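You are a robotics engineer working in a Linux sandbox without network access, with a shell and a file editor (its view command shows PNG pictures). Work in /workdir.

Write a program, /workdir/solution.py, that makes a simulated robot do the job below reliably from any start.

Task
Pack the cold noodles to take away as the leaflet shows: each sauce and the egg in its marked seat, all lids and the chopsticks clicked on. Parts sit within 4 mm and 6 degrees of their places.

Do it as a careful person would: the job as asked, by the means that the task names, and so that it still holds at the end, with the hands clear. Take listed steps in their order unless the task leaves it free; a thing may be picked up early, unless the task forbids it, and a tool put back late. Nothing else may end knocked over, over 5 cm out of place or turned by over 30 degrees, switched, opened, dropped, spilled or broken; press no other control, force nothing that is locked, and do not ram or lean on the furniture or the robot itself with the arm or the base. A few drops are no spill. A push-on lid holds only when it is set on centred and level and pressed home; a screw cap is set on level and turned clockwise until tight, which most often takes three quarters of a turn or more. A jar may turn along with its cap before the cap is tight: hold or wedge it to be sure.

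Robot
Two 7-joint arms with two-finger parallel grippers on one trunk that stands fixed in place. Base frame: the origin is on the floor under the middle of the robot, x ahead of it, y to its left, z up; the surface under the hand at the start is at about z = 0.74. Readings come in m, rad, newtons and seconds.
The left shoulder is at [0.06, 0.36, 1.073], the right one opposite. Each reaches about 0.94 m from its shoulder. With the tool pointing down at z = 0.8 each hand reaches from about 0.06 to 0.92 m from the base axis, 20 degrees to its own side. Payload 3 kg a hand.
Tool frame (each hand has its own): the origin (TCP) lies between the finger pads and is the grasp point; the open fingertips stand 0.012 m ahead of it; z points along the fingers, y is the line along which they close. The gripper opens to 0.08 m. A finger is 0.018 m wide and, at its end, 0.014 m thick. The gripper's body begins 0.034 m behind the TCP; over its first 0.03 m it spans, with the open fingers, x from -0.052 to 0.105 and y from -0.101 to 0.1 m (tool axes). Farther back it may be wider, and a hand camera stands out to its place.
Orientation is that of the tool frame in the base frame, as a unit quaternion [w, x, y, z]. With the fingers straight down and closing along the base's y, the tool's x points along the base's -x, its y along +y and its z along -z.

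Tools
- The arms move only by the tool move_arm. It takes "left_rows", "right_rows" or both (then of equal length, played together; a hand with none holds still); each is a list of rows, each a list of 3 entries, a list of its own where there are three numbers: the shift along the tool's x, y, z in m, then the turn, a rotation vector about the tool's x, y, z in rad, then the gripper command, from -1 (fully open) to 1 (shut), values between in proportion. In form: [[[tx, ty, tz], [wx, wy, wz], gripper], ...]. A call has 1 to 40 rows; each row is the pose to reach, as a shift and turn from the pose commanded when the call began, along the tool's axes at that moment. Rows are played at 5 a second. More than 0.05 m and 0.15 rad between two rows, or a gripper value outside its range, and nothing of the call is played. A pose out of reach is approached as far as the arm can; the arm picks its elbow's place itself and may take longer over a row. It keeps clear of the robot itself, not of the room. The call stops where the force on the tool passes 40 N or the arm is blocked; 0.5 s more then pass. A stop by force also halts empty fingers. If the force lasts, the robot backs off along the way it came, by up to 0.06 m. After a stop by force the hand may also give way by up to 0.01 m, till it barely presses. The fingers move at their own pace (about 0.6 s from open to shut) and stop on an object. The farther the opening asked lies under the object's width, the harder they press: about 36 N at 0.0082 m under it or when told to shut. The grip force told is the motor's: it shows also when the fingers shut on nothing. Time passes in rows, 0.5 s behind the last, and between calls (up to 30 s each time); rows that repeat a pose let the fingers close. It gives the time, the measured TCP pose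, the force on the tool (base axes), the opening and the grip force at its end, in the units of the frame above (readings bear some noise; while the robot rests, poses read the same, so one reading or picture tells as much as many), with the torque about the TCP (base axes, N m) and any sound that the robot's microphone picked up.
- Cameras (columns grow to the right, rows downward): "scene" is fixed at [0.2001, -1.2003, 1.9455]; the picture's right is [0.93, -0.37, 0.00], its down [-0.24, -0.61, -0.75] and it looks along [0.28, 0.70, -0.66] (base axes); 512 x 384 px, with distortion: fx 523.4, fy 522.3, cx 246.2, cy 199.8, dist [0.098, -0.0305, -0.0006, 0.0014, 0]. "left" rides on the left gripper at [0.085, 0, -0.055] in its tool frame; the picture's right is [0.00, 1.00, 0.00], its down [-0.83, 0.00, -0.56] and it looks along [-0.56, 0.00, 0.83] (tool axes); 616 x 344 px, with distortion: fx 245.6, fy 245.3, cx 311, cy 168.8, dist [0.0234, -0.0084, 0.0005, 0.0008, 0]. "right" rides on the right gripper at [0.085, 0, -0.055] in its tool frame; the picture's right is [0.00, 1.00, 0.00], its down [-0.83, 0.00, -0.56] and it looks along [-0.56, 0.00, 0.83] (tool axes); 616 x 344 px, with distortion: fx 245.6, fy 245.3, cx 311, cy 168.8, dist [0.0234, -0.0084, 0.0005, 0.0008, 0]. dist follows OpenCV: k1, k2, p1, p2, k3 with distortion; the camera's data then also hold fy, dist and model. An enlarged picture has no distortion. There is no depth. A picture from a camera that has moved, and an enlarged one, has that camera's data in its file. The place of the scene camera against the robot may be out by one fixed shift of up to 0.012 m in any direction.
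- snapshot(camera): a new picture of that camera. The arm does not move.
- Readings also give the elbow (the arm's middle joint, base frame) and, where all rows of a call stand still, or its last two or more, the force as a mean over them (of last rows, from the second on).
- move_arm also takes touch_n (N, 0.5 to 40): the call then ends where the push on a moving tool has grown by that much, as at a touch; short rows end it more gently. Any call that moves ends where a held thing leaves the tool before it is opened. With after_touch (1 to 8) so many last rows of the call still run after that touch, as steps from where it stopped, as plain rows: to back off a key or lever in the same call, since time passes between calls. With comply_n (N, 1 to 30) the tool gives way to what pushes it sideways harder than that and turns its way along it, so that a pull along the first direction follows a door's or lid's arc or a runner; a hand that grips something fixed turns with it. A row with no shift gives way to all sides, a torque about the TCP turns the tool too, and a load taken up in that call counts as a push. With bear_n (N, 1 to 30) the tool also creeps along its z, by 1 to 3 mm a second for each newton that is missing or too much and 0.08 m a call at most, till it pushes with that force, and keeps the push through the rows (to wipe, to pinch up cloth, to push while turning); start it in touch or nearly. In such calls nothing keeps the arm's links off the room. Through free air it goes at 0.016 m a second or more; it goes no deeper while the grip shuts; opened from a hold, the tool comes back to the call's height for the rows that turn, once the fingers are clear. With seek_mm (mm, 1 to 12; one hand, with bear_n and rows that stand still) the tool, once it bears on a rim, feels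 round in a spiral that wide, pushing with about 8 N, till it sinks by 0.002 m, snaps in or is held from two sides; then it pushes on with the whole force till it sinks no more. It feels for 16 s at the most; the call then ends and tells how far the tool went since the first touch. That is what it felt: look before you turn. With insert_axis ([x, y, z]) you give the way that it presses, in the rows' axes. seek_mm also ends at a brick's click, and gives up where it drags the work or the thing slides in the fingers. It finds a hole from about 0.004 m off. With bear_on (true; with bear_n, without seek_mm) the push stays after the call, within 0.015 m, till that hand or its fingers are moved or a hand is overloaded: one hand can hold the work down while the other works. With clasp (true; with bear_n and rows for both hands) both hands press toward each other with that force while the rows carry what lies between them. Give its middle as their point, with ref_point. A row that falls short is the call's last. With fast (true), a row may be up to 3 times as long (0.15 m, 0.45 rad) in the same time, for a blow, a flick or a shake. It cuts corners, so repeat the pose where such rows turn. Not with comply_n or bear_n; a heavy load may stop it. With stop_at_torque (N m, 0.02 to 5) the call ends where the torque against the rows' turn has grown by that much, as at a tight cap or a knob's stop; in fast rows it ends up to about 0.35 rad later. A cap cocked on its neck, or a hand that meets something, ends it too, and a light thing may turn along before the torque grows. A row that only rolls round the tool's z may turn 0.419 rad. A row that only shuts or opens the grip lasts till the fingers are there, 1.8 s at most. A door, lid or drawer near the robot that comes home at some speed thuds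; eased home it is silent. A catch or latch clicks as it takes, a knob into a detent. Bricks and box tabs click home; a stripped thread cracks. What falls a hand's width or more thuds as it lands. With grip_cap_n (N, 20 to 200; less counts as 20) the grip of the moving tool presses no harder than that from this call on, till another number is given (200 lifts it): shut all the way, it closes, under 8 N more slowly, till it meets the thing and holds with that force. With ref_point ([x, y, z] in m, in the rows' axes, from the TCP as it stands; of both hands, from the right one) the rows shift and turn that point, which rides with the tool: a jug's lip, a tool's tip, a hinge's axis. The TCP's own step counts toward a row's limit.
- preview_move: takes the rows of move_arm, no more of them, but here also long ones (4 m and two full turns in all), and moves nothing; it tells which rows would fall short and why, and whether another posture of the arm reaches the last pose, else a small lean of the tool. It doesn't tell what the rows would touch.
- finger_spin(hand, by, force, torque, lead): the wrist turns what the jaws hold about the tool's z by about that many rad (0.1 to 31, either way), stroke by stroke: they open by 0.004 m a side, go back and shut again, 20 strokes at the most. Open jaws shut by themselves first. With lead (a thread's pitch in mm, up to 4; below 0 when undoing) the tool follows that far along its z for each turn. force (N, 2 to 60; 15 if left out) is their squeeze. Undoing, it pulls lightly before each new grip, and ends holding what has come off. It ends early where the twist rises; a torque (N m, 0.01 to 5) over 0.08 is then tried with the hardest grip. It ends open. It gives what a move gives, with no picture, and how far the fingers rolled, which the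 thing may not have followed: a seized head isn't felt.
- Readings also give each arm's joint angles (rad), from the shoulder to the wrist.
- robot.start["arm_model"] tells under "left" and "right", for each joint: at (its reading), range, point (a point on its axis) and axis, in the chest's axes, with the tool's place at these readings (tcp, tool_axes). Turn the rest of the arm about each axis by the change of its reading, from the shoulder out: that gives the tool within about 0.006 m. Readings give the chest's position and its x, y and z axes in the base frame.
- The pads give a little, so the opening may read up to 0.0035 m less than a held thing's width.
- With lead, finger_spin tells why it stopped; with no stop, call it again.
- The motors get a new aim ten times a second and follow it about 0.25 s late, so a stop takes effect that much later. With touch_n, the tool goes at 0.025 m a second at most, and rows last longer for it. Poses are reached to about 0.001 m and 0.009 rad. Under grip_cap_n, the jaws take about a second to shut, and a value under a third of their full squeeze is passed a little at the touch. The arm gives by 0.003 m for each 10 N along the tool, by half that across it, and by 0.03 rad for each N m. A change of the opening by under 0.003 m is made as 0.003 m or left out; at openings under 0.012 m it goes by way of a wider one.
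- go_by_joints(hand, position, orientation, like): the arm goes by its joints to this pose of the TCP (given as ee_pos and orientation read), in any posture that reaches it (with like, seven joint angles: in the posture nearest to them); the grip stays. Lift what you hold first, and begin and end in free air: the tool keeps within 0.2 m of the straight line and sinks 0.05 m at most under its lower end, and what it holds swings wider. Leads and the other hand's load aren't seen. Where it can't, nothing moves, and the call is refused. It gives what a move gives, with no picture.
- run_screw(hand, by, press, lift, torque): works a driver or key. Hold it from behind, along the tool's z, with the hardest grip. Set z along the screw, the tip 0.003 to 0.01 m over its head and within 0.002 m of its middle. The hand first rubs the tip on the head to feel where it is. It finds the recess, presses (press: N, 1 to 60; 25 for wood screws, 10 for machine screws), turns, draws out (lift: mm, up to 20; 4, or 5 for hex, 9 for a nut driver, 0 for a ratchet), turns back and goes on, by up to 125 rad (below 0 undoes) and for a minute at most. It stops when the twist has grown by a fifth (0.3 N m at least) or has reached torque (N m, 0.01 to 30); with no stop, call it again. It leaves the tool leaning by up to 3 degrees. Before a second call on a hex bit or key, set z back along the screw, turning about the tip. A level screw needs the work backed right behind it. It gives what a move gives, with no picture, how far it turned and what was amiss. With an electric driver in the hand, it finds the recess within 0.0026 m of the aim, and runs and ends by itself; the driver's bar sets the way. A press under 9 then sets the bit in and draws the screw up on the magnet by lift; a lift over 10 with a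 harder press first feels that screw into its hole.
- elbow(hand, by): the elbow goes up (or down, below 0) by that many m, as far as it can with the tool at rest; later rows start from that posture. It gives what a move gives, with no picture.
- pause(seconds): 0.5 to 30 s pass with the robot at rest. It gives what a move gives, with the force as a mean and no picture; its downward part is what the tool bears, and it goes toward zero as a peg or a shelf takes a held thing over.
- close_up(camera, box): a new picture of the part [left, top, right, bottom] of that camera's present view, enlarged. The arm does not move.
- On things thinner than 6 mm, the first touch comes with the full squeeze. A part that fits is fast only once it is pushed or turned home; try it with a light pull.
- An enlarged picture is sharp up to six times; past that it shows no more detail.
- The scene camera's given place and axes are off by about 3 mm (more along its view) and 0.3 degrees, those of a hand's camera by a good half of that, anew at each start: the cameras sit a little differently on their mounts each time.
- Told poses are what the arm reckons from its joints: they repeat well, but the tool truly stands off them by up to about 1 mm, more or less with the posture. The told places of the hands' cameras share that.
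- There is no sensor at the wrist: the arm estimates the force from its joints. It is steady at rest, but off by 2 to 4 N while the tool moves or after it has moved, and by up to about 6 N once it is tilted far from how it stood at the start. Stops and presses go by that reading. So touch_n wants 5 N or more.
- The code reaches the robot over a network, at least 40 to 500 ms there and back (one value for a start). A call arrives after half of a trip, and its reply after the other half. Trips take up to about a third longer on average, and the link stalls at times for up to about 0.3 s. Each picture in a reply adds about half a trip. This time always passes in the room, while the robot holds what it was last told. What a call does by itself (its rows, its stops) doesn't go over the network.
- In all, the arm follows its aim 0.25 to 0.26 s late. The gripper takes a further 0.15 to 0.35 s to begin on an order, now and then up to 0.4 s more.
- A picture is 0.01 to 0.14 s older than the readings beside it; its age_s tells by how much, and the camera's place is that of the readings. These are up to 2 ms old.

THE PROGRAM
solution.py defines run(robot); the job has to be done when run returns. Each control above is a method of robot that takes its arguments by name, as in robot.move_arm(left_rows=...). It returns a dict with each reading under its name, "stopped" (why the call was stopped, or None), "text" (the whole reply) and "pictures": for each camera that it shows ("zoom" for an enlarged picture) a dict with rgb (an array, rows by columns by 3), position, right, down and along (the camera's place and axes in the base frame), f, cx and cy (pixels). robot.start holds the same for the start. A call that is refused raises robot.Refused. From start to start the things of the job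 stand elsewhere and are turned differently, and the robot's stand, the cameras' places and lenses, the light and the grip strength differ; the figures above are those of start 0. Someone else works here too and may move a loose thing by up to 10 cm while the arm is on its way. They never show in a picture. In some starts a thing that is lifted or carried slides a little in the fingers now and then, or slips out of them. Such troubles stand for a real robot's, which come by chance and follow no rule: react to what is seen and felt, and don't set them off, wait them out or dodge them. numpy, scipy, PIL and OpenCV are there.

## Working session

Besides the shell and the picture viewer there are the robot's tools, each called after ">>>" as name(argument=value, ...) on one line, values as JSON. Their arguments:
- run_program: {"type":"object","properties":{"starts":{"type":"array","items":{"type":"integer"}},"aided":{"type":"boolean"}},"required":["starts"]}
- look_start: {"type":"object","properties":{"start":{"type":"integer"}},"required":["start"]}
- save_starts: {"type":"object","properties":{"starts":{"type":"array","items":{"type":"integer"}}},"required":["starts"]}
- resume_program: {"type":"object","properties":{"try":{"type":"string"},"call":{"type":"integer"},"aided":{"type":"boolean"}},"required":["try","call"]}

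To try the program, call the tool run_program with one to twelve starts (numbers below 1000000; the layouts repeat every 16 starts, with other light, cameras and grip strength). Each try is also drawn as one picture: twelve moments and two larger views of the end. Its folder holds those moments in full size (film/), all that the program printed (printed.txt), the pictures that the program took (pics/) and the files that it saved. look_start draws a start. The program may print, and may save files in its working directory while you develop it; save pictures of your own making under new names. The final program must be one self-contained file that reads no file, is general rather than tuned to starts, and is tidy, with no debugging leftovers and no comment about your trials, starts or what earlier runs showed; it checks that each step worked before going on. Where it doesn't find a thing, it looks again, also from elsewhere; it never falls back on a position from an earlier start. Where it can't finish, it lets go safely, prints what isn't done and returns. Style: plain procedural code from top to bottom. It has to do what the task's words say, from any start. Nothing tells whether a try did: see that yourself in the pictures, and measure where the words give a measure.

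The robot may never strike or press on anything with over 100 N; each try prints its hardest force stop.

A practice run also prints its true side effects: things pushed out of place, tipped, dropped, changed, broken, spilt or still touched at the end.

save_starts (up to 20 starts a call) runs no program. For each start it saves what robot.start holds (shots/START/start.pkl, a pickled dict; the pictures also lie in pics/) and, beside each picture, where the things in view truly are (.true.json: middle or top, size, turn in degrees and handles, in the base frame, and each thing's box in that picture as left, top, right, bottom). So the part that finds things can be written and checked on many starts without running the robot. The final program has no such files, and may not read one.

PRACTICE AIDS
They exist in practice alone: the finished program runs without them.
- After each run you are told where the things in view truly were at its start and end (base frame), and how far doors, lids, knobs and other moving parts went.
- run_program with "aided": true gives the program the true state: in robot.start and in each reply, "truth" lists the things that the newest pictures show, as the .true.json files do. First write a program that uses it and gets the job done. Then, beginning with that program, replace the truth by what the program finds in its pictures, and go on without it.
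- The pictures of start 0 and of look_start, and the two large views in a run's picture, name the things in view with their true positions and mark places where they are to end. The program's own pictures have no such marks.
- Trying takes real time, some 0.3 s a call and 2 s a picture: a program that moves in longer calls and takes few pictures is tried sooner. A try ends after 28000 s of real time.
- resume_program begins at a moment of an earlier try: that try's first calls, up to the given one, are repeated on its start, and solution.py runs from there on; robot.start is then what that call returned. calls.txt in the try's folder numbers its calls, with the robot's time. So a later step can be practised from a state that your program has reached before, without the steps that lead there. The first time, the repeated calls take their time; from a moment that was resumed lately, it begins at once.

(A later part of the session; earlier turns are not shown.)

View /workdir/start0/pics/000_scene.png

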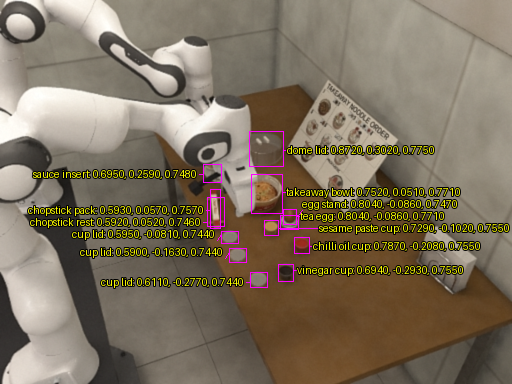

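View /workdir/v/a.png

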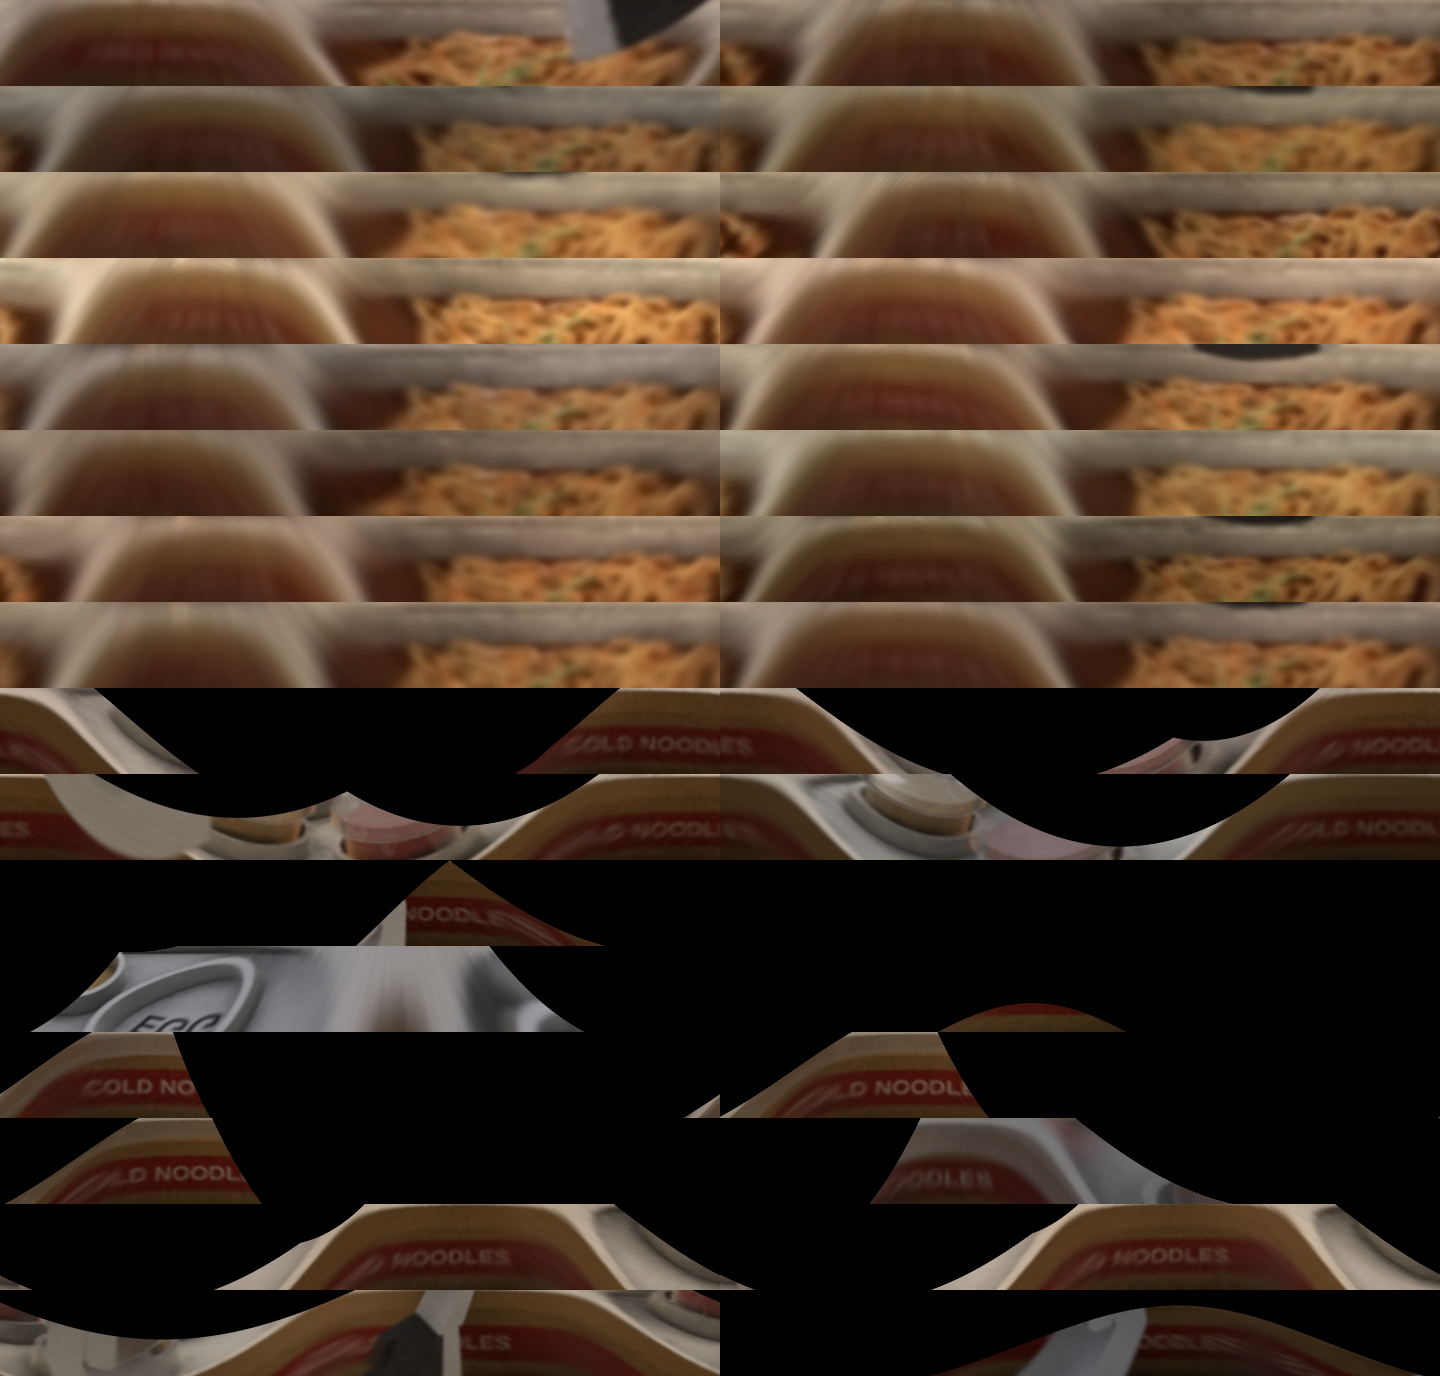

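```bash
cd /workdir && cat runs/022_*/log.txt runs/015_*/printed.txt | grep '>>' | sed -E 's/>> [a-z_]+ [0-9.]+//' | sed -E 's/[0-9]+(\.[0-9]+)?/N/g' | sort | uniq -c | sort -rn | head -20; grep -h 'grip ' runs/022_start{6,7,9}/log.txt | head -40 | tr '\n' ';'; echo; cat t3.py; head -20 runs/022_start6/calls.txt; grep -h MOVED runs/022_*/log.txt runs/015_*/printed.txt | cut -c1-150
cat > solution.py <<'E'
def run(robot):
    r=robot.snapshot(camera='left'); print(r.keys()); print(r['text'])
    r=robot.move_arm(left_rows=[[[0,0,0.01],[0,0,0],-1]]); print(r.keys(), r['pictures'].keys(), r['stopped']); print(r['text'])
    r=robot.pause(seconds=1); print(r['text'])
    r=robot.preview_move(left_rows=[[[-0.5,0,0.01],[0,0,0],-1]]); print(r.keys(),r['text'])
    r=robot.preview_move(left_rows=[[[-0.1,0,0.01],[0,0,0],-1]]); print(r.keys(),r['text'])
E
grep -n "heard" -r runs/021*/printed.txt | head -3 | cut -c1-300
```

```text
     69     heard: snap
      7     stopped in row N (right hand): the held thing left the tool; the commanded pose is now the measured one
      3     right hand out of reach, approached as far as the arm can: row N (row N: joint N, N at its end (N is at the shoulder); short by N m and N rad)
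      2     stopped in row N (left hand): the held thing left the tool; the commanded pose is now the measured one
      2     stopped in row N (left hand): the force on the tool passed its limit at N N (the readings are from after the stop); the commanded pose is now the measured one
      1     stopped in row N (right hand): the force on the tool passed its limit at N N (the readings are from after the stop); the commanded pose is now the measured one
      1     right hand out of reach, approached as far as the arm can: row N (row N: the arm is stretched; short by N m and N rad)
  grip 0.044 32.1;  grip 0.0453 25.3;  grip 0.0449 25.4;  grip 0.0451 26.1;  grip 0.0506 20.2;  grip 0.0513 26.6;  grip 0.0513 26.2;  grip 0.0396 3.6;  grip 0.0312 27.8;  grip 0.0441 39.3;  grip 0.0452 26.4;  grip 0.0444 25.9;  grip 0.0451 26.1;  grip 0.051 26.0;  grip 0.0511 25.6;  grip 0.0512 26.5;  grip 0.04 5.4;  grip 0.0309 43.6;  grip 0.0181 44.1;  grip 0.0445 26.7;  grip 0.0452 21.7;  grip 0.0445 16.6;  grip 0.0448 16.5;  grip 0.0513 22.0;  grip 0.0509 16.8;  grip 0.0513 22.4;  grip 0.0399 5.8;  grip 0.0312 22.5;  grip 0.0186 27.6;
def run(robot):
    init(robot); h='right'; a=state[h]
    p=a['aim'][0]; move(h,p-0.004*UP,speed=0.03)
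    for o in (0.040,0.039,0.038,0.037,0.0,0.040,0.039,0.038,0.037):
        print(o,set_fingers(h,o),set_fingers(h,o)); set_fingers(h,0.05)
    move(h,p+0.03*UP)
    r=robot.close_up(camera=h,box=[208,170,408,290]); save('egg',r['pictures']['zoom'])
1 1.6 s move_arm
2 3.1 s move_arm
3 3.2 s snapshot
4 8.9 s move_arm
5 11.0 s move_arm
6 11.2 s snapshot
7 13.9 s move_arm
8 17.2 s move_arm
9 17.4 s snapshot
10 23.1 s move_arm
11 25.1 s move_arm
12 25.3 s snapshot
13 28.1 s move_arm
14 30.8 s move_arm
15 32.5 s move_arm
16 32.6 s snapshot
17 34.5 s move_arm
18 35.7 s move_arm
19 37.4 s move_arm
20 37.5 s snapshot
MOVED chilli 0.05189412298131651 (array([ 0.722, -0.226,  0.74 ]), -85.0, 0)
MOVED chilli 0.04785394445602161 (array([ 0.743, -0.269,  0.74 ]), -85.0, 0)
MOVED sesame 0.05200000000000002 (array([ 0.713, -0.137,  0.74 ]), -95.0, 0)
MOVED sesame 0.03289376840679706 (array([ 0.702, -0.168,  0.74 ]), -95.0, 0)
MOVED bowl [-0.005  0.011  0.   ]
MOVED insert [-0.005  0.013  0.   ]
MOVED sesame [0.002 0.017 0.   ]
MOVED bowl [0.006 0.    0.   ]
MOVED insert [ 0.008 -0.003  0.   ]
MOVED dome [ 0.001 -0.005 -0.022]
MOVED insert 0.06905070600652828 (array([0.632, 0.343, 0.74 ]), -80.0, 0)
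MOVED insert 0.057245087125446896 (array([0.663, 0.335, 0.74 ]), -93.0, 0)
MOVED lid 1 0.0681835757349232 (array([ 0.576 , -0.085 ,  0.7395]), -83.0, 0)
MOVED insert 0.04830113870293328 (array([0.658, 0.239, 0.74 ]), -101.0, 0)
MOVED insert 0.029529646120466803 (array([0.672, 0.213, 0.74 ]), -101.0, 0)
```

>>> run_program(starts=[0], aided=true)

```text
start 0: the program ran to its end; ended at 3 s after 5 calls; force stops 0; side effects: none; picture: runs/023_start0/film.png
truly, at the start (base frame, m): takeaway bowl middle [0.752, 0.051, 0.771], turned -103.0 degrees; sauce insert middle [0.695, 0.259, 0.748], turned -88.0 degrees; chilli oil cup middle [0.787, -0.208, 0.755], turned -102.0 degrees; vinegar cup middle [0.694, -0.293, 0.755], turned -62.0 degrees; sesame paste cup middle [0.729, -0.102, 0.755], turned -100.0 degrees; tea egg middle [0.804, -0.086, 0.771], turned -90.0 degrees; cup lid middle [0.595, -0.081, 0.744], turned -89.0 degrees; cup lid middle [0.59, -0.163, 0.744], turned -81.0 degrees; cup lid middle [0.611, -0.277, 0.744], turned -118.0 degrees; dome lid middle [0.872, 0.302, 0.775], turned -85.0 degrees; chopstick pack middle [0.593, 0.057, 0.757], turned -105.0 degrees; chopstick rest middle [0.592, 0.052, 0.746], turned -105.0 degrees; egg stand middle [0.804, -0.086, 0.747], turned -90.0 degrees
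truly, at the end (base frame, m): takeaway bowl middle [0.752, 0.051, 0.771], turned -103.0 degrees; sauce insert middle [0.695, 0.259, 0.748], turned -88.0 degrees; chilli oil cup middle [0.787, -0.208, 0.755], turned -102.0 degrees; vinegar cup middle [0.694, -0.293, 0.755], turned -62.0 degrees; sesame paste cup middle [0.729, -0.102, 0.755], turned -100.0 degrees; tea egg middle [0.804, -0.086, 0.771], turned -90.0 degrees; cup lid middle [0.595, -0.081, 0.744], turned -89.0 degrees; cup lid middle [0.59, -0.163, 0.744], turned -81.0 degrees; cup lid middle [0.611, -0.277, 0.744], turned -118.0 degrees; dome lid middle [0.872, 0.302, 0.775], turned -85.0 degrees; chopstick pack middle [0.593, 0.057, 0.757], turned -105.0 degrees; chopstick rest middle [0.592, 0.052, 0.746], turned -105.0 degrees; egg stand middle [0.804, -0.086, 0.747], turned -90.0 degrees
dict_keys(['stopped', 'text', 'taken', 'truth', 'pictures'])
taken
dict_keys(['stopped', 'text', 'time', 'left_ee_pos', 'left_orientation', 'left_contact_force', 'left_moment', 'left_grip_width', 'left_finger_force', 'left_joint angles', 'left_elbow', 'right_ee_pos', 'right_orientation', 'right_contact_force', 'right_moment', 'right_grip_width', 'right_finger_force', 'right_joint angles', 'right_elbow', "left joints allow a turn about the tool's z of", 'chest position', 'chest axes', 'truth', 'pictures']) dict_keys([]) None
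time: 0.9
left_ee_pos: [0.6079, 0.2128, 0.9876]
left_orientation: [0.0, 0.0, 1.0, 0.0]
left_contact_force: [-0.9, 0.0, -0.4]
left_moment: [-0.02, -0.07, 0.02]
left_grip_width: 0.0801
left_finger_force: 0.1
left_joint angles: [0.173, 0.152, 0.093, 2.101, -0.017, 0.888, 0.276]
left_elbow: [0.1861, 0.3299, 1.3729]
right_ee_pos: [0.5365, -0.2706, 1.0791]
right_orientation: [0.001, 0.0, 1.0, 0.0]
right_contact_force: [0.1, 0.4, -0.2]
right_moment: [-0.03, -0.02, 0.0]
right_grip_width: 0.0801
right_finger_force: 0.1
right_joint angles: [0.094, -0.192, 0.087, 2.265, 0.019, 1.066, 0.171]
right_elbow: [0.079, -0.3512, 1.399]
left joints allow a turn about the tool's z of: [4.014, -1.745]
chest position: [-0.0002, -0.0001, 1.0729]
chest axes: [[1.0, 0.0, 0.0001], [0.0, 1.0, 0.0], [-0.0001, 0.0, 1.0]]
time: 2.4
left_ee_pos: [0.608, 0.2128, 0.9877]
left_orientation: [0.0, 0.0, 1.0, 0.0]
left_contact_force: [-0.9, 0.1, -0.6]
left_mean force: [-0.86, 0.05, -0.68]
left_moment: [-0.02, -0.06, 0.01]
left_grip_width: 0.0801
left_finger_force: 0.1
left_joint angles: [0.173, 0.152, 0.093, 2.101, -0.017, 0.888, 0.276]
left_elbow: [0.1861, 0.3299, 1.3729]
right_ee_pos: [0.5366, -0.2706, 1.0791]
right_orientation: [0.001, 0.0, 1.0, 0.0]
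right_contact_force: [0.1, 0.3, -0.2]
right_mean force: [0.11, 0.34, -0.2]
right_moment: [-0.03, -0.02, 0.0]
right_grip_width: 0.0801
right_finger_force: 0.1
right_joint angles: [0.094, -0.192, 0.087, 2.265, 0.019, 1.066, 0.171]
right_elbow: [0.079, -0.3512, 1.399]
chest position: [-0.0001, -0.0001, 1.0729]
chest axes: [[1.0, 0.0, 0.0], [0.0, 1.0, 0.0], [0.0, 0.0, 1.0]]
dict_keys(['stopped', 'text', 'left hand would fall short', 'truth', 'pictures']) left hand would fall short: row 1 (row 1: the arm is stretched; short by 0.264 m and 0.0 rad; no clear posture reaches the last pose from here)
dict_keys(['stopped', 'text', 'every row is in reach', 'truth', 'pictures']) every row is in reach
```

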